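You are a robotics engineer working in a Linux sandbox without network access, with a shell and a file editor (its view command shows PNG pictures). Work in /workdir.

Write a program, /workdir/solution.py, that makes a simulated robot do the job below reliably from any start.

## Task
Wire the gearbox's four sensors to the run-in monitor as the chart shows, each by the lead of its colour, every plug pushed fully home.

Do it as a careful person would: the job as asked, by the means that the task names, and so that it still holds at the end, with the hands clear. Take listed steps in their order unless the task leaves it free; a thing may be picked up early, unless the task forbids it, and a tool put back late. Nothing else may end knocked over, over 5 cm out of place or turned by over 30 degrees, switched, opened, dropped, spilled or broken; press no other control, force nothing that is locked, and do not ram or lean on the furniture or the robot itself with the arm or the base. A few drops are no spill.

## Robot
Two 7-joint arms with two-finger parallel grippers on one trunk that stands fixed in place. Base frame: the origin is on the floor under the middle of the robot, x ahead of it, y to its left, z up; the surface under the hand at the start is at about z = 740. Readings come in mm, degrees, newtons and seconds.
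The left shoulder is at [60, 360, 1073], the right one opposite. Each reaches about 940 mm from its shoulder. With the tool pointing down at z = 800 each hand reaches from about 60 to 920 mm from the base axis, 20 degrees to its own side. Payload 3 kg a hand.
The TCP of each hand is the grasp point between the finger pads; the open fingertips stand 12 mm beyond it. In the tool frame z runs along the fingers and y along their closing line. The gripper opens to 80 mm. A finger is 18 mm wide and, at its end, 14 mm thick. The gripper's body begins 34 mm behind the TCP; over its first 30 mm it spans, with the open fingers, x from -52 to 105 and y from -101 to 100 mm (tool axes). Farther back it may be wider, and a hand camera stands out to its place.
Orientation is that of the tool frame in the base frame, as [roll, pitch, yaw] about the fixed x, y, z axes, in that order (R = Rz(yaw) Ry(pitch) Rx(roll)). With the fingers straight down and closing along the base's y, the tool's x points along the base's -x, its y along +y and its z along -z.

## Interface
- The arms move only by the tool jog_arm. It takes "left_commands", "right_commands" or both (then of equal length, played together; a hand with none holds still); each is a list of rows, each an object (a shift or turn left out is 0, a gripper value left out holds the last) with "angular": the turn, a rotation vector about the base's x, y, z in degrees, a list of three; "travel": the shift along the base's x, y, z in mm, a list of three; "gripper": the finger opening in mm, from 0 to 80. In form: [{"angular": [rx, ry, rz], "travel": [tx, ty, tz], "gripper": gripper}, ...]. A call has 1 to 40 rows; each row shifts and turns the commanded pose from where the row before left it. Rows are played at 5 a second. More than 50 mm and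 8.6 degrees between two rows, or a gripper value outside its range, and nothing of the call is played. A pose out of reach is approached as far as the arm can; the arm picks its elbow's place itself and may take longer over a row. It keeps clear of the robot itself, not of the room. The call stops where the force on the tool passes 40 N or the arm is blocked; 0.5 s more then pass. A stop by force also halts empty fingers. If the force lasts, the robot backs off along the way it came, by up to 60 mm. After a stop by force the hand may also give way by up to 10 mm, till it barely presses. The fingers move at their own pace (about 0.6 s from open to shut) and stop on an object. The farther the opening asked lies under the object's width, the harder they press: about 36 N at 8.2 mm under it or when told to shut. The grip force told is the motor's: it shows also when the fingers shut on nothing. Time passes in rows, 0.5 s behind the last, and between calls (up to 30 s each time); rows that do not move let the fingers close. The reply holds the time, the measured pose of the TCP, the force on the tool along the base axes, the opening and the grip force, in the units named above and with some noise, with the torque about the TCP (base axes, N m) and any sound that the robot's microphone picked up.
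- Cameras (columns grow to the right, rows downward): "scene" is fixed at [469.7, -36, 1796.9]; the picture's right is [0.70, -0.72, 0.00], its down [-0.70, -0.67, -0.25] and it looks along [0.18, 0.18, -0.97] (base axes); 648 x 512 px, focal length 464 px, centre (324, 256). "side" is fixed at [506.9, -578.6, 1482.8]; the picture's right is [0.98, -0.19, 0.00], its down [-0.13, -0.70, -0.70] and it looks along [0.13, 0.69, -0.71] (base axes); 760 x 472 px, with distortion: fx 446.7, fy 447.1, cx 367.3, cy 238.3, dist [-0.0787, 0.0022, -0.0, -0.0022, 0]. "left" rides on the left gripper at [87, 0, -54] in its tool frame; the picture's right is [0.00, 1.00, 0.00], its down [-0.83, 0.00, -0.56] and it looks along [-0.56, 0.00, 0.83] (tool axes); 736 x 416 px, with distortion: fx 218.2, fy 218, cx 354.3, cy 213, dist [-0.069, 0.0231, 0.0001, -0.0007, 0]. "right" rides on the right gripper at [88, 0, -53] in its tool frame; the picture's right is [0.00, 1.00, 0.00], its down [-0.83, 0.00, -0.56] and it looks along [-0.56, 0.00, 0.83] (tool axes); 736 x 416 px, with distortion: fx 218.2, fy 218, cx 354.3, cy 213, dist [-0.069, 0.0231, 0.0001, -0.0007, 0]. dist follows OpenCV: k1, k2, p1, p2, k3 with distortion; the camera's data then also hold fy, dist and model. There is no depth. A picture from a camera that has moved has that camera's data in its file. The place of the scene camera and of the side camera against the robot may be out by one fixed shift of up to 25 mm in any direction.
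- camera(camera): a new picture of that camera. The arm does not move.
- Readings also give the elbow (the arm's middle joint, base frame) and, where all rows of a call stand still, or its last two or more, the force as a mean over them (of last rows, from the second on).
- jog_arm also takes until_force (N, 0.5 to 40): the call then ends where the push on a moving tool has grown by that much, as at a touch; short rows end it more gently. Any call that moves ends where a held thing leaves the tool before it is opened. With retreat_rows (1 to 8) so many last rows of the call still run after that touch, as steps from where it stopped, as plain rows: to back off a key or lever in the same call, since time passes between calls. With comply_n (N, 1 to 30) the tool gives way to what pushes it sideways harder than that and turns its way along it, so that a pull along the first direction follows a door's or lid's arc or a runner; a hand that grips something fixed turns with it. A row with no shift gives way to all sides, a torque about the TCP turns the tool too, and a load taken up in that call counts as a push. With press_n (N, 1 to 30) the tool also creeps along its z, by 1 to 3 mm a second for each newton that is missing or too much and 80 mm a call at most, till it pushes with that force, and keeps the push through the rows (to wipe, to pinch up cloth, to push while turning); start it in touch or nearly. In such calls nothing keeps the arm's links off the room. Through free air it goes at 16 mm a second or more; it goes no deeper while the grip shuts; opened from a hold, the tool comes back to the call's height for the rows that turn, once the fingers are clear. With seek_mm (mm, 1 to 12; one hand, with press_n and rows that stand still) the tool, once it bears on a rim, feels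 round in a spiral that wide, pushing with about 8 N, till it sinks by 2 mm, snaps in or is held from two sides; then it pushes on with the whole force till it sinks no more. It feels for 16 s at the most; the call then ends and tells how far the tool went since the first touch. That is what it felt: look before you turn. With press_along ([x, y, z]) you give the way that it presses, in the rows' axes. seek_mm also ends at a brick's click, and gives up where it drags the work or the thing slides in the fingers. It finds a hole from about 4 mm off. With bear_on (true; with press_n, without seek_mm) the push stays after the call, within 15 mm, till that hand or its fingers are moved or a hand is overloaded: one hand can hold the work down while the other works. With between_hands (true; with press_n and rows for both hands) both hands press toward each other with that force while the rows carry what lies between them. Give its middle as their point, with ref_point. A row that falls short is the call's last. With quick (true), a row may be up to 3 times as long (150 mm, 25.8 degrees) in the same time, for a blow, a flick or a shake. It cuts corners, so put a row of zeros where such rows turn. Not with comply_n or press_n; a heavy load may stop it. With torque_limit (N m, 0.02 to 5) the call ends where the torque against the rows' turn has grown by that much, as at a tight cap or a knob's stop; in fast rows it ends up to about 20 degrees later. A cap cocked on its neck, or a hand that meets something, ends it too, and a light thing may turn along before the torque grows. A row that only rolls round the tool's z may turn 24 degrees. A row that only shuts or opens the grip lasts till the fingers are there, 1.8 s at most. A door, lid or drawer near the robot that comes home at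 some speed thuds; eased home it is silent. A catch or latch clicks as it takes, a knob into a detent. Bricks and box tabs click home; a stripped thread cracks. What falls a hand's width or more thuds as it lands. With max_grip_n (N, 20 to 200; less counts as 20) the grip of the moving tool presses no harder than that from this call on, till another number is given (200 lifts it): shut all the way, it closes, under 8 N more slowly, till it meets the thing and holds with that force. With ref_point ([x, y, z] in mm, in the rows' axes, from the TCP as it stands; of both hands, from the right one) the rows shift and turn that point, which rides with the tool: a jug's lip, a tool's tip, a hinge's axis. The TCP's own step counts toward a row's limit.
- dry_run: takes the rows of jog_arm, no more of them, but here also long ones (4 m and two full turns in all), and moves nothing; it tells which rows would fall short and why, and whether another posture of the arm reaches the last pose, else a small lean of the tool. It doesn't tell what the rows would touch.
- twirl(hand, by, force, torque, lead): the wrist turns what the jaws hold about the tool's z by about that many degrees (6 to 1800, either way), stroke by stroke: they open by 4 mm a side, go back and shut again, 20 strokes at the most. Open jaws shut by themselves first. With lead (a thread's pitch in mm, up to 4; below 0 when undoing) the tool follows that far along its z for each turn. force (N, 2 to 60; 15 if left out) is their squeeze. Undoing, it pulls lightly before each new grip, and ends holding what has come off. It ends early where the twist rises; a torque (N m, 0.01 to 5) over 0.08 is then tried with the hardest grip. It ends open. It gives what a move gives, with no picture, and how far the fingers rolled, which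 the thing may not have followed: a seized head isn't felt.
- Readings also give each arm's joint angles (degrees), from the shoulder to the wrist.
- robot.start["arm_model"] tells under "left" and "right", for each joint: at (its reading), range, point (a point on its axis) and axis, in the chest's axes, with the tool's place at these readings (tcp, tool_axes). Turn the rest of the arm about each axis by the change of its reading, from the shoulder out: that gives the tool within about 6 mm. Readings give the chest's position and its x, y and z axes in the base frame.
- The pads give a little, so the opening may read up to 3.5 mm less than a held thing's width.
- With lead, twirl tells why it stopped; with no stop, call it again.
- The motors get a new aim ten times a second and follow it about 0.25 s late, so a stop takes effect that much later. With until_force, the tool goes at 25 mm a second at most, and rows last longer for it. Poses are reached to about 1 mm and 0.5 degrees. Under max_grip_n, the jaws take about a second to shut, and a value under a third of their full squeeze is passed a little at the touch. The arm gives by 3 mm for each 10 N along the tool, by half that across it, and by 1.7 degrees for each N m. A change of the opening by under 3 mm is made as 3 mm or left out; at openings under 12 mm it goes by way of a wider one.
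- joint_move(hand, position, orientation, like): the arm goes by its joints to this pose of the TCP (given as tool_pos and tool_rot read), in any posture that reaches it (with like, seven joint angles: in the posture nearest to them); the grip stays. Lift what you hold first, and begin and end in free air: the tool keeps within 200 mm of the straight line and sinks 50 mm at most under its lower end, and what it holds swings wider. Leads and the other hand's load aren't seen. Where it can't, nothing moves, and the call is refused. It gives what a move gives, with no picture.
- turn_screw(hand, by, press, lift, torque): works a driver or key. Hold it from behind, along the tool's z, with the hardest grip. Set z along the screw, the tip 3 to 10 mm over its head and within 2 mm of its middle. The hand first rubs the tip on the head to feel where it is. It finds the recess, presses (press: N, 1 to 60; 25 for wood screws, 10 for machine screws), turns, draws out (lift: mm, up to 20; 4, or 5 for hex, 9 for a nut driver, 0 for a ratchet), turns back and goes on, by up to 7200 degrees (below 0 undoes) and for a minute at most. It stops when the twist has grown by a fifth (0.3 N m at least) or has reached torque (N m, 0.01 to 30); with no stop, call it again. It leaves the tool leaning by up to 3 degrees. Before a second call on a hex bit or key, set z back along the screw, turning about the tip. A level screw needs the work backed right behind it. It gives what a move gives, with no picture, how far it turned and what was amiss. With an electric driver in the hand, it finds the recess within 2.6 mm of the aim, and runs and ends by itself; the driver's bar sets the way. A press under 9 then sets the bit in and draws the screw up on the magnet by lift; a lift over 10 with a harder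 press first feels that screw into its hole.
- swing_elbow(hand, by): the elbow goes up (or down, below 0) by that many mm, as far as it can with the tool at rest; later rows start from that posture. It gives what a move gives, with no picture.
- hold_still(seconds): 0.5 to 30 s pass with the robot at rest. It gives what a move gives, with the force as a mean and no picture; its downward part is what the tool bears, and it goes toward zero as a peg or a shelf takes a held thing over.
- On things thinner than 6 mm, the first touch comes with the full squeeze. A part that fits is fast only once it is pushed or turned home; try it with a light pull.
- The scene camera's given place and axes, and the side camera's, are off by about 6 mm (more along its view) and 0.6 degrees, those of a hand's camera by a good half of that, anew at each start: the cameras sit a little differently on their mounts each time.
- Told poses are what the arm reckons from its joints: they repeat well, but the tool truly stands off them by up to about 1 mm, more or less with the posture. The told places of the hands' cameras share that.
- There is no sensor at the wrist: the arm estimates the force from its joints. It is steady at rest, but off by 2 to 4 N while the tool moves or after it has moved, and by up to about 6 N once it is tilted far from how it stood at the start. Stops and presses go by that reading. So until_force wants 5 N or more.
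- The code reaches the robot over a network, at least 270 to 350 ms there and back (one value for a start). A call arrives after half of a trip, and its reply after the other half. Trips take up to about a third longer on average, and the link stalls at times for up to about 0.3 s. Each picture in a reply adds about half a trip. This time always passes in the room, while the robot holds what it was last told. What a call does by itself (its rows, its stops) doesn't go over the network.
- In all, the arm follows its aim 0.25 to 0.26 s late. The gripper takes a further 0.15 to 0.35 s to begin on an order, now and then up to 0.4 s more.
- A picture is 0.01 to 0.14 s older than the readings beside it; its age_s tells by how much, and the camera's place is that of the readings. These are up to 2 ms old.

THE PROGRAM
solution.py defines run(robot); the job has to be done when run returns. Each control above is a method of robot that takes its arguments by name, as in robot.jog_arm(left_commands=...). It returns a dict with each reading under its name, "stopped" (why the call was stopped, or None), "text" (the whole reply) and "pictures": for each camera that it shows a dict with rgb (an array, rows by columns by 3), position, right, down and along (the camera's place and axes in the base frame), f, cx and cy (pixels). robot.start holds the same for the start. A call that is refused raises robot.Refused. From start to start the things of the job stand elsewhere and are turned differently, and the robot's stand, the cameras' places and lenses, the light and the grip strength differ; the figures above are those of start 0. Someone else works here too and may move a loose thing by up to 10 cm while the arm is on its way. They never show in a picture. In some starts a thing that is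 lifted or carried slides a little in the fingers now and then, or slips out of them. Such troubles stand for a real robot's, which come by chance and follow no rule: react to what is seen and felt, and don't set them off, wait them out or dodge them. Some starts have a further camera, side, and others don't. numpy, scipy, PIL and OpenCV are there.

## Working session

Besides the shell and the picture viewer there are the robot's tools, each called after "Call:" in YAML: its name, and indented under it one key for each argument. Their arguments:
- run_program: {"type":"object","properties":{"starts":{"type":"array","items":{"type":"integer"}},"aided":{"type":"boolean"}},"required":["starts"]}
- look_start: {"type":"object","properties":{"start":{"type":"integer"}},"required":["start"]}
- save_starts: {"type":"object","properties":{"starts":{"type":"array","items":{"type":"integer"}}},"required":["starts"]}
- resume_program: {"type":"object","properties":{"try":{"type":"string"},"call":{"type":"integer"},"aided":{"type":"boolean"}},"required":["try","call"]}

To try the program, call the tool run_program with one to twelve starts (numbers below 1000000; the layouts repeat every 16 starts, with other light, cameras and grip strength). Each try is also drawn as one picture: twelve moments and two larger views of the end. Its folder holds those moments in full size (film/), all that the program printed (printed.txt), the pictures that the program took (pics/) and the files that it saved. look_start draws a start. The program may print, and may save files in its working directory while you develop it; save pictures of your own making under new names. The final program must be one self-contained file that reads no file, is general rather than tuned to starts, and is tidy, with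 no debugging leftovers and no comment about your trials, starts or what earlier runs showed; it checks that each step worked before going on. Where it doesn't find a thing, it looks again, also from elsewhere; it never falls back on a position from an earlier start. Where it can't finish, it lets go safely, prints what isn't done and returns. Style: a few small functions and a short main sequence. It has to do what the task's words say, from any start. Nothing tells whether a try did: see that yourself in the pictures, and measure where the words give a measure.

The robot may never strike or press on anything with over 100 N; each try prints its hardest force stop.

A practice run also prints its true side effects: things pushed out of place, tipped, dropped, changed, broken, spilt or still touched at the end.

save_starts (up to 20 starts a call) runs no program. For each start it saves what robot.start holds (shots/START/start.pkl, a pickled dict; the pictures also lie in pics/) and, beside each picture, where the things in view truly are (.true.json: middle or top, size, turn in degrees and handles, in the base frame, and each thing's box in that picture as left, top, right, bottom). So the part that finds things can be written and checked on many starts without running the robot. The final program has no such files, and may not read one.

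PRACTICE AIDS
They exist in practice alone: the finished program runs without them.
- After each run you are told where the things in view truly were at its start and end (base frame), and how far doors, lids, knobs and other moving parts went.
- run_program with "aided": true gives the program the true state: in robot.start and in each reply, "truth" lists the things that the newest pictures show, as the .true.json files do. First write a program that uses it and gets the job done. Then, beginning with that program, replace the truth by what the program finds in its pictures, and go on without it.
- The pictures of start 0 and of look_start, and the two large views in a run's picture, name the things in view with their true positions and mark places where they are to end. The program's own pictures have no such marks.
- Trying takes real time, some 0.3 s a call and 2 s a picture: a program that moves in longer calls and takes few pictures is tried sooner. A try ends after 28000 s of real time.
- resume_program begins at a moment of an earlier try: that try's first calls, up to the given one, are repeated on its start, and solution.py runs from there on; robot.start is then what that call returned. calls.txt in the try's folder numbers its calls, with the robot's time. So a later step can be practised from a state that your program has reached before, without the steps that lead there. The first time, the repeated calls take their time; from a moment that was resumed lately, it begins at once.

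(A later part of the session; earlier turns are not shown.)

```bash
cd /workdir && cat dev/p3.py; cat dev/dbg.py
```

```text
# ---------------------------------------------------------------- planning grasps

@functools.cache
def grasp_kinds():
    """Ways to take a lying plug, as poses in its own frame, with their openings and costs.

    Jaws that close askew turn the plug into line.  Only a low grasp from behind on the
    rear of the body will do for plugging in; the others serve to move it to a better place.
    """
    kinds = []
    for skew, flip, (tilt, lift), back in itertools.product(
            range(-70, 71, 10), (0, 180), ((30, 0), (20, 0), (10, 0), (0, 0), (0, 4)), (3, 11, 22, 40)):
        direct = back == 11 and not flip and tilt > 0
        if (back == 11 and not direct) or (back > 11 and (lift or abs(skew) > 30)):
            continue
        slant, lean = np.radians([abs(skew), tilt])
        opening = min(OPEN, 2 * (12 + 9 * np.sin(slant)) / np.cos(slant))
        height = 12 * np.cos(lean) + 9 * np.sin(lean) + 0.8 + lift
        cost = abs(skew) / 12 + abs(tilt - 20) / 20 + flip / 60 + (0 if direct else MOVE_COST + back / 4)
        behind = back - 2 * (direct and abs(skew) > 10)
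        kinds.append((pose_of([-behind, 0, height - PLUG_RADIUS], skew + flip, tilt), opening, cost, direct, lift))
    poses, openings, costs, direct, lifts = map(np.array, zip(*kinds))
    hands = np.concatenate([placed([pose], opening) for pose, opening in zip(poses, openings)])
    swept = np.array([pose[:3] + grid(np.linspace(-9, 9, 4), np.linspace(-1, 1, 31) * (opening / 2 + 14))
                      @ [way(pose[3]), way(pose[3] + 90)] for pose, opening in zip(poses, openings)])
    return SimpleNamespace(poses=poses, openings=openings, costs=costs, direct=direct, hands=hands, swept=swept,
                           snag=(openings + 28) * np.where(lifts > 0, 0.8, 3.0))


def from_plug(plug, points):
    return plug.centre + points @ [way(plug.heading), way(plug.heading + 90), UP]


def grasp_costs(site, end, plug=None):
    """The cost of each kind of grasp, which is infinite where the hand has no room."""
    kinds, plug = grasp_kinds(), plug or end.plug
    cords = site.other_cords(end.colour)[site.cells(from_plug(plug, kinds.swept))].mean(1)
    costs = kinds.costs + cords * kinds.snag + end.failures + MOVE_COST * (kinds.direct & ~plugs_in(end))
    return np.where(site.clearance(from_plug(plug, kinds.hands)) >= 0, costs, np.inf)


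def plugs_in(end):
    """Which kinds of grasp let the hand push the plug home in this end's socket."""
    kinds = grasp_kinds()
    return kinds.direct & np.isin(kinds.poses[:, 4], end.unit.tilts)


def grasp_pose(plug, kind):
    local = grasp_kinds().poses[kind]
    return pose_of(from_plug(plug, local[:3]), wrap(plug.heading + local[3]), local[4])


def among(site, ends, *without):
    """The map with all loose plugs on it but those of the given ends."""
    return site.plus(lying=[end.plug for end in ends if end.plug and end not in without])


def far_end(end):
    """Where the other end of this lead is, if that is known."""
    other = end.partner
    return other.at([-60, 0, 0]) if other.state != 'loose' else other.plug and other.plug.centre


def next_step(site, ends):
    """Which end to take next, and whether to 'plug' it in, 'move' it, or 'tow' its lead by it.

    Plugs that would get hard to reach between plugged ones go first, and outer sockets late.
    """
    def effort(end, seated=(), gone=None):
        return min(grasp_costs(among(site, ends, end, gone).plus(seated=seated), end).min(), HOPELESS)

    lying = [end for end in ends if end.plug]
    now = {end: effort(end) for end in lying}
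    steps = []
    for end in lying:
        others = [other for other in lying if other is not end and other.unit is end.unit]
        if now[end] >= HOPELESS:
            continue
        if end.partner.plug and np.isinf(grasp_costs(site, end.partner).min()):
            steps.append((now[end] - HOPELESS, end, 'tow'))
            continue
        urgency = effort(end, seated=others) - now[end]
        harm = sum(max(effort(other, [end], end) - now[other], 0) for other in others)
        relief = sum(max(now[other] - effort(other, gone=end), 0) for other in others)
        outward = (end.at([0, 0, 0]) + end.plug.centre - 2 * end.unit.origin)[1] * OUTWARD[end.arm.side]
        drag = max(np.linalg.norm(end.partner.plug.centre - end.at([-60, 0, 0])) - 480, 0) if end.partner.plug else 0
        in_the_way = harm > MOVE_COST and urgency > MOVE_COST
        score = now[end] - urgency - relief / 4 + (MOVE_COST if in_the_way else 2 * harm) + outward / 60 + drag / 10
        steps.append((score, end, 'move' if in_the_way else 'plug'))
    if not steps:
        raise Trouble('no loose plug is seen where a hand can take it')
    return min(steps, key=lambda step: step[0])[1:]


def route(site, start, goal, opening, floor):
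    """Poses from over start to over goal that clear the map, rising to floor mm over the bench."""
    length = np.linalg.norm((goal - start)[:2])
    shares = np.linspace(0, 1, int(max(length / 30, np.abs(goal - start)[3:].max() / 7)) + 2)
    poses = start + np.outer(shares, goal - start)
    needed = poses[:, 2] - site.plus(margin=12).clearance(placed(poses, opening))
    lowest = np.maximum(poses[:, 2], site.level + np.minimum(floor, 40 + shares * length))
    poses[:, 2] = ndimage.maximum_filter1d(np.maximum(needed, lowest), 3)
    return poses


def travel(arm, site, goal, floor=90.0, grip=None):
    """Rise, cross over and come down on the goal, feeling the way where there is little room."""
    opening = max(arm.reading('width'), grip or 0)
    poses = route(site, arm.pose(), goal, opening, floor)
    if poses[0, 2] > arm.pose()[2] + 2:
        arm.move(poses[0], step=20)
    arm.move(*poses[1:], grip=grip)
    if site.plus(margin=8).clearance(placed([goal], opening))[0] > 0:
        arm.move(goal, step=20)
    elif arm.feel(goal, step=5) > 4:
        raise Trouble(f'the {arm.side} hand has met something on its way down')


def can_travel(arm, site, goal, opening, *then):
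    """Whether the arm gets there with some turn of the wrist to spare."""
    poses = route(site, arm.pose(), goal, opening, 90.0)
    spare = [0, 0, 0, 8 * np.sign(goal[3]), 0]
    return arm.reaches(poses[0], *(pose + spare for pose in (poses[-1], goal, *then)))


# ---------------------------------------------------------------- handling plugs

@dataclass
class Hold:
    """A plug in the fingers: its middle from the TCP (ahead, left, up) with the hand at this tilt."""
    offset: np.ndarray
    tilt: float
    flipped: bool
    opening: float
    direct: bool

    def pose_for(self, centre, heading):
        """The hand's pose that puts the plug level at this place."""
        yaw = wrap(heading + 180 * self.flipped)
        return pose_of(centre - self.offset @ [way(yaw), way(yaw + 90), UP], yaw, self.tilt)


def choose_grasp(site, end, for_plugging):
    """The cheapest kind of grasp that the arm can reach."""
    kinds = grasp_kinds()
    costs = grasp_costs(site, end) + (0 if for_plugging else MOVE_COST * plugs_in(end))
    refused = []
    for kind in np.argsort(costs)[:np.isfinite(costs).sum()]:
        pose = grasp_pose(end.plug, kind)
        if any(pose[3] * yaw > 0 and abs(pose[3]) >= abs(yaw) for yaw in refused):
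            continue
        if can_travel(end.arm, site, raised(pose, HOVER), kinds.openings[kind], pose):
            return kind
        refused.append(pose[3])
    end.failures = end.failures + np.full(len(costs), 5.0)
    raise Trouble(f'the {end} is out of reach')


def pick(site, ends, end, for_plugging):
    """Look at the plug from close by, take it, and check that the fingers hold it."""
    arm, kinds, site = end.arm, grasp_kinds(), among(site, ends, end)
    kind = choose_grasp(site, end, for_plugging)
    difference = np.abs(kinds.poses - kinds.poses[kind])
    alike = (difference[:, 3] <= 10) & (difference[:, :3].max(1) < 4)
    end.failures = end.failures + 6.0 * alike + 2.0
    travel(arm, site.plus(lying=[end.plug]), raised(grasp_pose(end.plug, kind), HOVER), grip=kinds.openings[kind])
    view = arm.look()
    plug = fit_lying(view, without_units(view, tint(view, end.colour), ends), end.plug)
    costs = np.where(alike, grasp_costs(site, end, plug), np.inf) + MOVE_COST * (kinds.direct != kinds.direct[kind])
    if plug.fit < 0.8 or np.linalg.norm(plug.centre - end.plug.centre) > 15 or np.isinf(costs.min()):
        raise Trouble(f'the {end} is not lying as it was seen')
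    kind = kind if np.isfinite(costs[kind]) else costs.argmin()
    pose, local = grasp_pose(plug, kind), kinds.poses[kind]
    arm.move(raised(pose, HOVER), grip=kinds.openings[kind], step=15)
    short = arm.feel(raised(pose, 16), step=5)
    short = arm.feel(pose) if short < 3 else short + 16
    if short > 5:
        raise Trouble(f'the fingers do not get down beside the {end}')
    flipped = abs(local[3]) > 90
    offset = np.array([local[0] * (1 if flipped else -1), 0, plug.centre[2] - arm.pose()[2]])
    width = arm.grip(0)
    if width < 1.5:
        raise Trouble(f'the fingers have missed the {end}')
    end.failures = 0.0
    clean = abs(width - 12.9) < 1.3 and short < 2.5
    return Hold(offset, local[4], flipped, 24.0, bool(plugs_in(end)[kind] and clean))


def free_places(site, ends, end, hold):
    """Hand poses for laying a held plug where it can be taken cleanly, the best first."""
    arm, unit, anchor = end.arm, end.unit, far_end(end)
    site = among(site, ends, end)
    later = site.plus(seated=[other for other in ends if other is not end])
    room = ndimage.distance_transform_edt((site.other_cords(end.colour) < 0.4) & (site.heights == 0)) * site.CELL
    side = OUTWARD[arm.side]
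    places = []
    for spot in unit.at(grid(np.arange(-250, -100, 10), side * np.arange(-60, 281, 20), [PLUG_RADIUS])):
        lead = way(unit.yaw + 90 * side) * 500 if anchor is None else spot - anchor
        span = np.linalg.norm(lead)
        if span > LEAD_REACH and end.partner.state != 'loose':
            continue
        heading = side * np.clip(abs(np.degrees(np.arctan2(lead[1], lead[0]))), 60, 90)
        pose = hold.pose_for(spot, heading)
        retake = pose_of(spot - 11 * way(heading) + 8.2 * UP, heading, 30)
        if site.clearance(placed([raised(pose, 1)], 30))[0] < 0 or later.clearance(placed([retake], 24))[0] < 0:
            continue
        crowding = np.clip(36 - room[site.cells(spot + np.outer([-20, -8, 5], way(heading)))], 0, None).mean()
        places.append((crowding + np.linalg.norm(spot - end.plug.centre) / 20 + max(span - 560, 0) / 10, pose))
    return [pose for _, pose in sorted(places, key=lambda place: place[0])]


def lay_down(site, ends, end, hold):
    arm, around = end.arm, among(site, ends, end)
    for pose, turn in itertools.product(free_places(site, ends, end, hold)[:30:3], (0, 15, 30)):
        goal = pose - [0, 0, 0, turn * np.sign(pose[3]), 0]
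        if around.clearance(placed([raised(goal, 1)], 30))[0] < 0 or not can_travel(arm, around, goal, hold.opening):
            continue
        try:
            travel(arm, around, raised(goal, 25), floor=60)
        except Trouble:
            continue
        arm.feel(raised(goal, 1))
        arm.grip(hold.opening)
        return
    raise Trouble(f'there is no free place for the {end}')


def tow(site, ends, end, hold):
    """Draw the lead's other plug away from the units by lifting this one up and back."""
    arm, anchor = end.arm, end.partner.plug.centre
    over = np.array([end.unit.at([-290, 0, 0])[0], (anchor[1] + 2 * end.plug.centre[1]) / 3, anchor[2]])
    rise = np.sqrt(max(TOW_REACH ** 2 - np.sum((over - anchor) ** 2), 150 ** 2))
    goal = pose_of(over + rise * UP, np.clip(arm.pose()[3], -70, 70) if not hold.flipped else arm.pose()[3], hold.tilt)
    travel(arm, among(site, ends, end), goal)
    end.partner.plug = None


def check_hold(end, hold):
    """Measure the held plug against the bench, and correct the hold by what is seen."""
    arm = end.arm
    view, pose = arm.look(), arm.pose()
    frame = np.array([way(0), way(90), UP]) @ tool_axes(0, hold.tilt) @ arm.axes().T
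    patch = Patch(view, tint(view, end.colour), pose[:3], 30)

    def match(p):
        axis = np.array([np.cos(np.radians(p[3])), 0, np.sin(np.radians(p[3]))]) @ frame
        doubt = ((p[0] - hold.offset[0]) / 6) ** 2 + (p[3] / 12) ** 2
        return patch.match(pose[:3] + p[:3] @ frame, axis) - 0.01 * doubt

    (*offset, pitch), fit = climb(match, [*hold.offset, 0], [3, 1, 2, 6])
    if arm.reading('width') < 8 or fit < 0.8 or abs(pitch) > 12 or abs(offset[2] - hold.offset[2]) > 5:
        return False
    hold.offset, hold.tilt = np.array(offset), hold.tilt
    return True


def snapped(reply):
    return 'snap' in str(reply.get('heard'))


def push_in(end, spiral):
    """Feel the pin into the socket ahead and push it home.  True if it is heard to snap in."""
    arm, axis = end.arm, way(end.unit.yaw)
    reply = arm.jog([{}] * 5, press_n=30, seek_mm=spiral, press_along=axis.tolist())
    if snapped(reply) or 'sank' not in str(reply['stopped']):
        return snapped(reply)
    return any(snapped(arm.jog([{'travel': (step * axis).tolist()}] * int(21 / step), until_force=36))
               for step in (1.5, 3.0))


def gap(end):
    """How far the plug seen in this end's socket is short of home; None if there is none."""
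    arm = end.arm
    arm.move(pose_of(end.at([5, 0, 135]), end.unit.yaw, -10))
    view, axis = arm.look(), way(end.unit.yaw)
    patch = Patch(view, tint(view, end.colour), end.at([-22, 0, 0]), 30)
    (short, _), fit = climb(lambda p: patch.match(end.at([-SHOULDER - p[0], p[1], 0]), axis), [2, 0], [3, 1])
    return short if fit > 0.8 else None


def plug_in(site, ends, end, hold):
    """Carry the held plug to its socket and push it in.  False if it stays in the fingers."""
    arm, unit = end.arm, end.unit
    travel(arm, among(site, ends, end), pose_of(end.at([-100, 0, 12]), unit.yaw, 0))
    check_hold(end, copy.copy(hold))
    ready = hold.pose_for(end.at([-PIN_TIP - 22, 0, 0]), unit.yaw)
    for spiral in (6, 10):
        if arm.reading('width') < 11:
            return False
        arm.move(ready, step=15)
        if push_in(end, spiral):
            break
        arm.move(arm.pose() - [*(15 * way(unit.yaw)), 0, 0], ready, step=4)
    else:
        return False
    end.state = 'home'
    arm.grip(hold.opening)
    arm.move(raised(arm.pose(), 30) - [*(8 * way(unit.yaw)), 0, 0], step=10)
    arm.move(pose_of(end.at([-55, 0, 125]), unit.yaw, 15))
    gap(end)
    return True


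# ---------------------------------------------------------------- the job

def lookout(arm, unit, shift=(0, 0)):
    return pose_of(unit.at([-126 + shift[0], (100 + shift[1]) * OUTWARD[arm.side], 270]), unit.yaw, -12)


def survey(posts, ends, shift):
    """Look down on the bench with both hands, and note where each loose plug lies."""
    views = []
    for arm, unit in posts:
        travel(arm, Site(ends), lookout(arm, unit, shift), grip=OPEN)
    for arm, unit in posts:
        views.append(View(arm.picture(), arm.mount))
        arm.bench = views[-1].bench
    site = Site(ends)
    middle = np.mean([unit.origin[1] for _, unit in posts])
    for colour in COLOURS:
        loose = [end for end in ends if end.colour == colour and end.state == 'loose']
        plugs = sorted(find_plugs(site, views, ends, colour)[:len(loose)], key=lambda plug: -plug.centre[1])
        if len(plugs) == 1 and len(loose) == 2 and plugs[0].centre[1] < middle:
            loose.reverse()
        for end in ends:
            if end.colour == colour:
                end.plug = dict(zip(loose, plugs)).get(end)
    return site


def work_on(site, ends, end, action):
    hold = pick(site, ends, end, action == 'plug')
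    if action == 'tow':
        tow(site, ends, end, hold)
    elif action == 'plug' and hold.direct:
        if plug_in(site, ends, end, hold):
            return
        end.failures = 3.0
    if end.arm.reading('width') > 1.5:
        lay_down(site, ends, end, hold)


def let_go(arm):
    """Open the fingers a little and rise clear."""
    arm.grip(max(arm.reading('width'), 24))
    arm.move(raised(arm.pose(), 60), step=15)


def run(robot):
    arms = [Arm(robot, side) for side in OUTWARD]
    posts = list(zip(arms, new_units()))
    for arm in reversed(arms):
        arm.calibrate()
    for arm, unit in posts:
        locate(arm, unit)
        arm.move(lookout(arm, unit))
    ends = []
    for colour, sockets in {'red': (0, 2), 'blue': (1, 0), 'yellow': (2, 3), 'green': (3, 1)}.items():
        first, second = (End(colour, arm, unit, index) for (arm, unit), index in zip(posts, sockets))
        first.partner, second.partner = second, first
        ends += [first, second]
    troubles = 0
    for _ in range(24):
        site = survey(posts, ends, ((0, 0), (-50, 90), (30, -60))[troubles % 3])
        if all(end.state == 'home' for end in ends):
            break
        try:
            end, action = next_step(site, ends)
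            for arm, unit in posts:
                if arm is not end.arm:
                    arm.move(lookout(arm, unit, (0, 150)))
            work_on(site, ends, end, action)
        except Trouble as trouble:
            print(trouble)
            troubles += 1
            for arm in arms:
                if arm.pose()[2] < site.level + 150:
                    let_go(arm)
    print([str(end) for end in ends if end.state != 'home'])


# ======== development logging
import pickle, time
np.set_printoptions(suppress=True, precision=1, linewidth=170)
LOG = []; TRUTH = [None]; DETAIL = open('detail.txt', 'w')
def D(*a):
    print(*a, file=DETAIL, flush=True)
def _picture(self):
    r = self.robot.camera(camera=self.side); TRUTH[0] = r.get('truth')
    pic = r['pictures'][self.side]
    import inspect
    tag = [f.function for f in inspect.stack()[1:5] if f.function not in ('look', 'wrapped')][0]
    LOG.append(dict(tag=tag, side=self.side, pic=pic, tcp=self.reading('tool_pos'), axes=self.axes(), mount=self.mount.copy(), bench=self.bench, truth=r.get('truth'), n=len(LOG)))
    return pic
Arm.picture = _picture
CALLS = [0]
_jog = Arm.jog
def _j(self, rows, **o):
    r = _jog(self, rows, **o); CALLS[0] += 1
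    if r.get('heard') or (r['stopped']) or 'seek_mm' in o or 'out of reach' in r['text']:
        extra = [l for l in r['text'].split('\n') if not l.startswith(('left_', 'right_', 'chest', 'time', 'stops so', 'left joints', 'right joints'))]
        D('     jog', self.side, r['time'], list(o), self.pose(), self.reading('wrist_force'), self.reading('width'), [e.replace('; the commanded pose is now the measured one', '') for e in extra])
    return r
Arm.jog = _j
def near_truth(colour, p):
    ts = [t for t in (TRUTH[0] or []) if t['name'] == colour + ' plug']
    return min(ts, key=lambda t: np.linalg.norm(t['centre'] - p)) if ts else None
def spy(name, after):
    f = globals()[name]
    def wrapped(*a, **k):
        r = f(*a, **k); after(r, *a, **k); return r
    globals()[name] = wrapped
def rel(end, p): return ((p - end.unit.origin)[:2] * [1, OUTWARD[end.arm.side]]).round()
def _ns(r, site, ends):
    e = r[0]
    D(f't={e.arm.reply["time"]} pic{len(LOG)}', ' '.join(f'{x.colour[0]}{x.unit.name[0]}' + (f'{rel(x, x.plug.centre).astype(int).tolist()}{x.plug.heading:.0f}'.replace(' ', '') if x.plug else ':' + x.state) for x in ends))
    D('  ->', r[1], e); STEPS.append(f'{e.colour[0]}{e.unit.name[0]}:{r[1][0]}')
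STEPS = []
spy('next_step', _ns)
spy('choose_grasp', lambda k, site, end, f: D('   grasp', grasp_kinds().poses[k], round(grasp_costs(site, end)[k], 1)))
spy('pick', lambda h, site, ends, end, f: (D('   hold', h.offset, h.direct, end.arm.reading('width')), h.direct or STEPS.append('m')))
def _ch(r, end, hold):
    t = near_truth(end.colour, end.arm.pose()[:3]); s = ''
    if t:
        frame = tool_axes(0, hold.tilt) @ end.arm.axes().T
        s = ('truth', frame @ (t['centre'] - end.arm.pose()[:3]), t['yaw'], t.get('tilt'))
    LOG[-1].update(colour=end.colour, tilt=hold.tilt)
    D(f'   check pic{len(LOG) - 1}', r, hold.offset, hold.tilt, s)
spy('check_hold', _ch)
spy('push_in', lambda r, end, *a: (D('   push', r, end.arm.pose()[:3] - end.at([0, 0, 0])), r or STEPS.append('nosnap')))
def _g(r, end):
    t = near_truth(end.colour, end.at([0, 0, 0])); LOG[-1].update(colour=end.colour)
    D(f'   gap pic{len(LOG) - 1}', r and round(r, 1), t and t['centre'] - end.at([0, 0, 0]))
spy('gap', _g)
spy('lay_down', lambda r, site, ends, end, hold: D('   laid', rel(end, end.arm.pose()[:3]), end.arm.pose()[2:]))
_Ti = Trouble.__init__
def _ti(self, *a): _Ti(self, *a); D('   TROUBLE', *a); STEPS.append('T')
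Trouble.__init__ = _ti
_run = run
def run(robot):
    try: _run(robot)
    finally:
        pickle.dump(LOG, open('log.pkl', 'wb')); print(' '.join(STEPS))

_push = push_in
def push_in(end, *a):
    end.arm.picture(); LOG[-1].update(tag='ready', colour=end.colour)
    t = near_truth(end.colour, end.arm.pose()[:3])
    D(f'   ready pic{len(LOG) - 1}', t and (t['centre'] - end.arm.pose()[:3], t.get('tilt')), end.arm.reading('joint angles').round().astype(int).tolist())
    return _push(end, *a)
```

```bash
cd /workdir && ls runs | tail -12; for s in 33 46; do echo == $s; cut -c1-260 runs/018_start$s/detail.txt; done
```

```text
013_start0
014_start0
015_start0
016_start14
016_start4
017_start0
018_start32
018_start33
018_start38
018_start39
018_start45
018_start46
== 33
t=49.7 pic14 rg[-98,107]114 rm[-16,147]-84 bg[-46,180]88 bm[-113,77]-97 yg[-160,40]86 ym[-209,219]-93 gg[-178,134]86 gm[-217,126]-93
  -> plug blue plug for socket 1 of the monitor
   grasp [-11.    0.    8.2  10.   30. ] 1.3
   hold [11.   0.  -8.4] True 13.0
   check pic15 True [ 5.3  0.1 -8.8] 30.0 ('truth', array([10.4, -0.2, -7.9]), 41.0, 61)
   ready pic16 (array([10.7,  0.4, -8.5]), 90) [68, 49, -32, 111, 19, 4, 32]
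     jog right 89.1 ['press_n', 'seek_mm', 'press_along'] [659.8  17.8 794.4   0.1  28. ] [-1.   0.   0.2] 12.8 ['the right tool went since the first touch: [7.9, 0.1, 0.5]', 'heard: snap', 'stopped in row 5 (right hand): it sank and bears again, or is held fr
   push True [-24.7  -0.1   9.9]
   gap pic17 -2.4 [-14.5   0.1   1.5]
t=101.7 pic20 rg[-99,107]109 rm[-16,147]-84 bg[-48,164]88 bm:home yg[-160,40]85 ym[-209,219]-94 gg[-178,135]86 gm[-217,126]-93
  -> plug green plug for socket 4 of the gearbox
   grasp [-11.    0.    7.7   0.   20. ] 0.1
   hold [11.   0.  -7.8] True 12.8
   check pic21 False [11.   0.  -7.8] 20.0 ('truth', array([11.6,  0.5, -8.5]), -130.0, 70)
   ready pic22 (array([12.1,  0.3, -8. ]), 90) [35, 34, -14, 127, -2, 2, 27]
     jog left 145.6 ['press_n', 'seek_mm', 'press_along'] [658.5 159.7 793.7   0.1  17.5] [-1.2  0.3  1.4] 12.8 ['the left tool went since the first touch: [6.4, 0.2, 1.3]', 'heard: snap', 'stopped in row 5 (left hand): it sank and bears again, or is held from
   push True [-26.3  -0.2   9. ]
   gap pic23 -0.8 [-14.8   0.1   1.3]
t=160.1 pic26 rg[-99,107]109 rm[-16,147]-84 bg[-48,164]88 bm:home yg[-160,40]87 ym[-209,219]-94 gg:home gm[-217,131]-77
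  -> plug yellow plug for socket 3 of the gearbox
   grasp [-11.    0.    7.7   0.   20. ] 0.0
   hold [11.   0.  -7.8] True 12.8
   check pic27 True [ 16.6   0.  -10.1] 20.0 ('truth', array([11.1,  0.5, -8.1]), -129.0, 70)
   ready pic28 (array([11.5,  0.8, -8.6]), 90) [28, 32, -12, 131, 3, -1, 16]
     jog left 200.5 ['press_n', 'seek_mm', 'press_along'] [658.8 219.5 793.7   0.9  17.2] [-2.4  0.3  1.6] 12.8 ['the left tool went since the first touch: [9.1, -0.6, 1.4]', 'heard: snap', 'stopped in row 5 (left hand): it sank and bears again, or is held fro
   push True [-25.8  -0.4   9. ]
   gap pic29 -1.7 [-14.6   0.1   1.3]
t=218.9 pic32 rg[-99,107]109 rm[-16,147]-85 bg[-48,164]88 bm:home yg:home ym[-207,203]-92 gg:home gm[-217,132]-76
  -> plug yellow plug for socket 4 of the monitor
   grasp [-11.    0.    8.2   0.   30. ] 0.5
   hold [11.   0.  -8.1] True 12.8
   check pic33 True [ 8.9  0.  -8.7] 30.0 ('truth', array([10.7, -0.1, -7.9]), 39.0, 60)
   ready pic34 (array([10.8,  0. , -7.9]), 90) [47, 39, -19, 127, 22, -11, 11]
     jog right 256.6 ['press_n', 'seek_mm', 'press_along'] [ 659.3 -138.1  793.9   -0.2   27.7] [-1.6 -0.2  1.1] 12.8 ['the right tool went since the first touch: [7.6, -0.2, 0.9]', 'heard: snap', 'stopped in row 5 (right hand): it sank and bears again, or is 
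   push True [-25.9   0.    9.4]
   gap pic35 -1.5 [-15.2   0.1   1.5]
t=274.4 pic38 rg[-99,107]109 rm[-16,147]-84 bg[-48,164]88 bm:home yg:home ym:home gg:home gm[-217,132]-72
  -> plug green plug for socket 2 of the monitor
   grasp [-11.    0.    8.2   0.   30. ] 0.5
   hold [11.   0.  -8.3] True 12.8
   check pic39 False [11.   0.  -8.3] 30.0 ('truth', array([10.2,  0.2, -8.1]), 40.0, 60)
   ready pic40 (array([ 9.7,  0.5, -8.3]), 90) [62, 45, -29, 118, 12, -2, 33]
     jog right 312.8 ['press_n', 'seek_mm', 'press_along'] [659.9 -33.9 794.4   0.2  27.5] [-1.5 -0.7  0.2] 12.8 ['the right tool went since the first touch: [7.2, 0.0, 1.1]', 'heard: snap', 'stopped in row 5 (right hand): it sank and bears again, or is held f
   push True [-24.8   0.2   9.9]
   gap pic41 -2.0 [-14.7   0.1   1.5]
t=325.7 pic44 rg[-99,107]110 rm[-17,147]-84 bg[-48,164]88 bm:home yg:home ym:home gg:home gm:home
  -> plug red plug for socket 1 of the gearbox
   grasp [-11.    0.    6.7  10.   10. ] 1.4
   TROUBLE the red plug for socket 1 of the gearbox is not lying as it was seen
t=354.7 pic47 rg[-99,106]108 rm[-17,146]-76 bg[-48,164]89 bm:home yg:home ym:home gg:home gm:home
  -> plug blue plug for socket 2 of the gearbox
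   grasp [ -9.    0.    7.7 -70.   20. ] 5.8
   hold [ 9.   0.  -7.7] True 13.0
   check pic48 True [ 7.8 -0.4 -8.5] 20.0 ('truth', array([ 6.9, -0.1, -7.2]), -129.0, 70)
   ready pic49 (array([ 6.3,  0.1, -7.7]), 90) [26, 33, -11, 129, 45, -1, -26]
     jog left 393.2 ['press_n', 'seek_mm', 'press_along'] [663.4 279.8 793.8   0.5  18.6] [ 0.  -0.6 -0.5] 13.0 ['the left tool went since the first touch: [7.2, -0.1, 0.5]', 'heard: snap', 'stopped in row 5 (left hand): it sank and bears again, or is held fro
   push True [-20.9  -0.1   9.1]
   gap pic50 -1.9 [-14.3   0.1   1.3]
t=407.9 pic53 rg[-235,55]142 rm[-16,142]-74 bg:home bm:home yg:home ym:home gg:home gm:home
  -> plug red plug for socket 1 of the gearbox
   grasp [-11.    0.    7.7 -10.   20. ] 2.8
   hold [11.   0.  -7.8] True 13.0
   check pic54 True [16.7  0.1 -9.8] 20.0 ('truth', array([11.2,  0.2, -7.5]), -131.0, 68)
   ready pic55 (array([11.3,  0.2, -7.7]), 88) [-138, -38, 148, 125, 79, 12, -58]
     jog left 453.3 ['press_n', 'seek_mm', 'press_along'] [658.9 340.  793.3   0.   17.5] [-1.6 -1.1  1.1] 12.8 ['the left tool went since the first touch: [6.4, 0.0, 0.7]', 'heard: snap', 'stopped in row 5 (left hand): it sank and bears again, or is held from
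   push True [-25.1   0.1   8.6]
   gap pic56 -2.6 [-14.    0.1   1.3]
   TROUBLE no loose plug is seen where a hand can take it
   TROUBLE no loose plug is seen where a hand can take it
   TROUBLE no loose plug is seen where a hand can take it
   TROUBLE no loose plug is seen where a hand can take it
   TROUBLE no loose plug is seen where a hand can take it
   TROUBLE no loose plug is seen where a hand can take it
   TROUBLE no loose plug is seen where a hand can take it
   TROUBLE no loose plug is seen where a hand can take it
   TROUBLE no loose plug is seen where a hand can take it
   TROUBLE no loose plug is seen where a hand can take it
   TROUBLE no loose plug is seen where a hand can take it
   TROUBLE no loose plug is seen where a hand can take it
   TROUBLE no loose plug is seen where a hand can take it
   TROUBLE no loose plug is seen where a hand can take it
   TROUBLE no loose plug is seen where a hand can take it
   TROUBLE no loose plug is seen where a hand can take it
== 46
t=46.8 pic14 rg[-48,57]86 rm[-122,201]-98 bg[-234,20]126 bm[-212,219]-98 yg[-96,184]87 ym[-152,76]-96 gg[-161,210]84 gm[-215,49]-96
  -> plug green plug for socket 4 of the gearbox
   grasp [-11.    0.    7.7   0.   20. ] 0.1
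   hold [11.   0.  -7.9] True 12.8
   check pic15 False [11.   0.  -7.9] 20.0 ('truth', array([10.2, -0.3, -8.2]), -128.0, 70)
   ready pic16 (array([11. , -0.4, -9.2]), 90) [14, 46, 6, 99, -34, 19, 48]
     jog left 91.0 ['press_n', 'seek_mm', 'press_along'] [759.6 109.7 794.8   0.2  17.9] [-1.1  0.3 -0.6] 12.8 ['the left tool went since the first touch: [6.0, -0.3, 1.0]', 'heard: snap', 'stopped in row 5 (left hand): it sank and bears again, or is held from
   push True [-25.2   0.1   9.5]
   gap pic17 -2.4 [-14.8   0.4   0.7]
t=109.6 pic20 rg[-48,56]85 rm[-122,201]-98 bg[-239,20]123 bm[-212,219]-99 yg[-96,184]89 ym[-151,76]-97 gg:home gm[-222,48]-101
  -> plug green plug for socket 2 of the monitor
   grasp [-11.    0.    8.2   0.   30. ] 0.5
   hold [11.   0.  -8.2] True 13.0
   check pic21 False [11.   0.  -8.2] 30.0 ('truth', array([11.2, -1.3, -8.5]), -34.0, 59)
   ready pic22 (array([11.2, -1. , -9.2]), 89) [50, 52, -26, 102, 30, 5, 9]
     jog right 161.4 ['press_n', 'seek_mm', 'press_along'] [756.  -83.4 797.7   0.2  30. ] [-8.9 -0.6  5.4] 12.8 ['the right tool went since the first touch: [3.7, -0.7, 3.6]']
   push False [-28.9  -0.4  12.7]
   ready pic23 (array([ 11.2,  -1.2, -10.3]), 86) [51, 52, -26, 102, 28, 5, 11]
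     jog right 174.1 ['press_n', 'seek_mm', 'press_along'] [758.1 -82.5 797.3  -1.   28.6] [-0.8  2.7  3.9] 12.8 ['the right tool went since the first touch: [8.9, 0.5, 4.2]', 'heard: snap', 'stopped in row 5 (right hand): it sank and bears again, or is held f
   push True [-26.8   0.5  12.3]
     jog right 182.1 [] [784.7 -82.9 919.    0.2  -8.1] [-3.2  2.5  1.5] 23.8 ['right hand out of reach, approached as far as the arm can: row 4 (row 4: the arm is stretched; short by 6.0 mm and 2.0 degrees)']
   TROUBLE the right arm cannot reach its goal
t=192.3 pic26 rg[-48,56]83 rm[-122,201]-92 bg[-243,20]108 bm[-212,219]-98 yg[-96,184]82 ym[-152,75]-96 gg:home gm:home
  -> plug blue plug for socket 1 of the monitor
   grasp [-11.    0.    8.2   0.   30. ] 0.5
   hold [11.  0. -9.] True 12.8
   check pic27 True [  7.6   0.9 -10. ] 30.0 ('truth', array([ 13. ,  -0.9, -10.3]), 43.0, 60)
   ready pic28 (array([ 13.4,  -1. , -10.4]), 90) [48, 53, -23, 97, 4, 8, 34]
     jog right 229.3 ['press_n', 'seek_mm', 'press_along'] [756.8 -30.  796.2  -0.9  27.1] [-2.3  0.8  2.5] 12.8 ['the right tool went since the first touch: [7.8, 0.6, 1.3]', 'heard: snap', 'stopped in row 5 (right hand): it sank and bears again, or is held f
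   push True [-28.    1.   11.2]
     jog right 236.9 [] [776.6 -31.4 917.8   0.   -4.9] [-1.   1.9 -0.1] 23.8 ['right hand out of reach, approached as far as the arm can: row 4 (row 4: the arm is stretched; short by 13.0 mm and 5.0 degrees)']
   TROUBLE the right arm cannot reach its goal
t=241.3 pic31 rg[-48,58]82 rm[-122,201]-96 bg[-290,74]134 bm:home yg[-96,183]86 ym[-152,77]-95 gg:home gm:home
  -> plug blue plug for socket 2 of the gearbox
   grasp [-11.    0.    7.7   0.   20. ] 0.0
   hold [11.   0.  -7.4] True 13.0
   check pic32 False [11.   0.  -7.4] 20.0 ('truth', array([10.2, -0.1, -8.2]), -53.0, 70)
   ready pic33 (array([10.2,  0.1, -8. ]), 89) [44, 48, -30, 106, 52, 18, -23]
     jog left 286.9 ['press_n', 'seek_mm', 'press_along'] [759.9 229.9 794.1  -0.4  17.5] [-2.5 -0.7 -0.1] 12.8 ['the left tool went since the first touch: [7.8, 0.4, 1.3]', 'heard: snap', 'stopped in row 5 (left hand): it sank and bears again, or is held from
   push True [-25.2   0.3   8.8]
   gap pic34 -2.3 [-15.1   0.4   0.7]
t=305.2 pic37 rg[-48,58]82 rm[-122,201]-96 bg:home bm:home yg[-96,183]86 ym[-151,77]-95 gg:home gm:home
  -> plug red plug for socket 3 of the monitor
   grasp [-11.    0.    8.2   0.   30. ] 0.5
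   hold [11.   0.  -7.7] True 12.8
   check pic38 True [ 6.7  0.6 -8.7] 30.0 ('truth', array([10.3, -0.8, -8.4]), 39.0, 60)
   ready pic39 (array([11.2, -1.4, -8.9]), 90) [38, 47, -19, 108, 3, -1, 25]
     jog right 351.9 ['press_n', 'seek_mm', 'press_along'] [ 759.4 -136.2  795.6    2.5   27.4] [-0.4  2.   3.6] 12.8 ['the right tool went since the first touch: [7.5, -1.5, 2.0]', 'heard: snap', 'stopped in row 5 (right hand): it sank and bears again, or is 
   push True [-25.5  -1.2  10.6]
   gap pic40 -1.7 [-15.9  -2.    1. ]
t=364.8 pic43 rg[-47,91]89 rm:home bg:home bm:home yg[-95,183]86 ym[-151,77]-95 gg:home gm:home
  -> plug yellow plug for socket 3 of the gearbox
   grasp [-11.    0.    7.7   0.   20. ] 0.0
   hold [11.   0.  -7.9] True 12.8
   check pic44 True [ 14.1   0.4 -10.1] 20.0 ('truth', array([11. ,  0.1, -9. ]), -130.0, 70)
   ready pic45 (array([10.4,  0.2, -9.1]), 90) [45, 49, -27, 104, 40, 16, -8]
     jog left 411.4 ['press_n', 'seek_mm', 'press_along'] [755.6 171.  797.5  -1.8  17.3] [-1.2  0.6 -1.7] 12.8 ['the left tool went since the first touch: [3.7, 1.9, 4.2]', 'stopped in row 5 (left hand): it sank and bears again, or is held from two sides']
     jog left 414.8 ['until_force'] [760.5 170.2 794.8  -1.6  16.3] [-2.3 -2.1 -1.9] 13.0 ['heard: snap', "stopped in row 12 (left hand): the force on the tool changed by as much as was asked; the commanded pose now lies on the row's line, as far along as the 
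   push True [-24.4   0.6   9.5]
   gap pic46 -2.3 [-14.9   0.4   0.7]
t=433.1 pic49 rg[-46,92]91 rm:home bg:home bm:home yg:home ym[-157,71]-94 gg:home gm:home
  -> plug yellow plug for socket 4 of the monitor
   grasp [ -9.    0.    8.2 -20.   30. ] 2.2
   hold [ 9.   0.  -7.9] True 13.0
   check pic50 True [ 9.   0.3 -9.5] 30.0 ('truth', array([11.4, -1.4, -8.7]), -40.0, 60)
   ready pic51 (array([11.6, -1.4, -8.6]), 90) [38, 47, -18, 108, 46, -1, -17]
     jog right 471.5 ['press_n', 'seek_mm', 'press_along'] [ 758.6 -186.7  794.7    0.3   28.1] [-4.3  2.8  2.1] 12.8 ['the right tool went since the first touch: [9.4, 0.0, 2.3]', 'heard: snap', 'stopped in row 5 (right hand): it sank and bears again, or is h
   push True [-26.3   0.3   9.7]
   gap pic52 -1.5 [-14.9  -1.    1. ]
   TROUBLE no loose plug is seen where a hand can take it
   TROUBLE no loose plug is seen where a hand can take it
   TROUBLE no loose plug is seen where a hand can take it
   TROUBLE no loose plug is seen where a hand can take it
   TROUBLE no loose plug is seen where a hand can take it
   TROUBLE no loose plug is seen where a hand can take it
   TROUBLE no loose plug is seen where a hand can take it
   TROUBLE no loose plug is seen where a hand can take it
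   TROUBLE no loose plug is seen where a hand can take it
   TROUBLE no loose plug is seen where a hand can take it
   TROUBLE no loose plug is seen where a hand can take it
   TROUBLE no loose plug is seen where a hand can take it
   TROUBLE no loose plug is seen where a hand can take it
   TROUBLE no loose plug is seen where a hand can take it
   TROUBLE no loose plug is seen where a hand can take it
   TROUBLE no loose plug is seen where a hand can take it
   TROUBLE no loose plug is seen where a hand can take it
```

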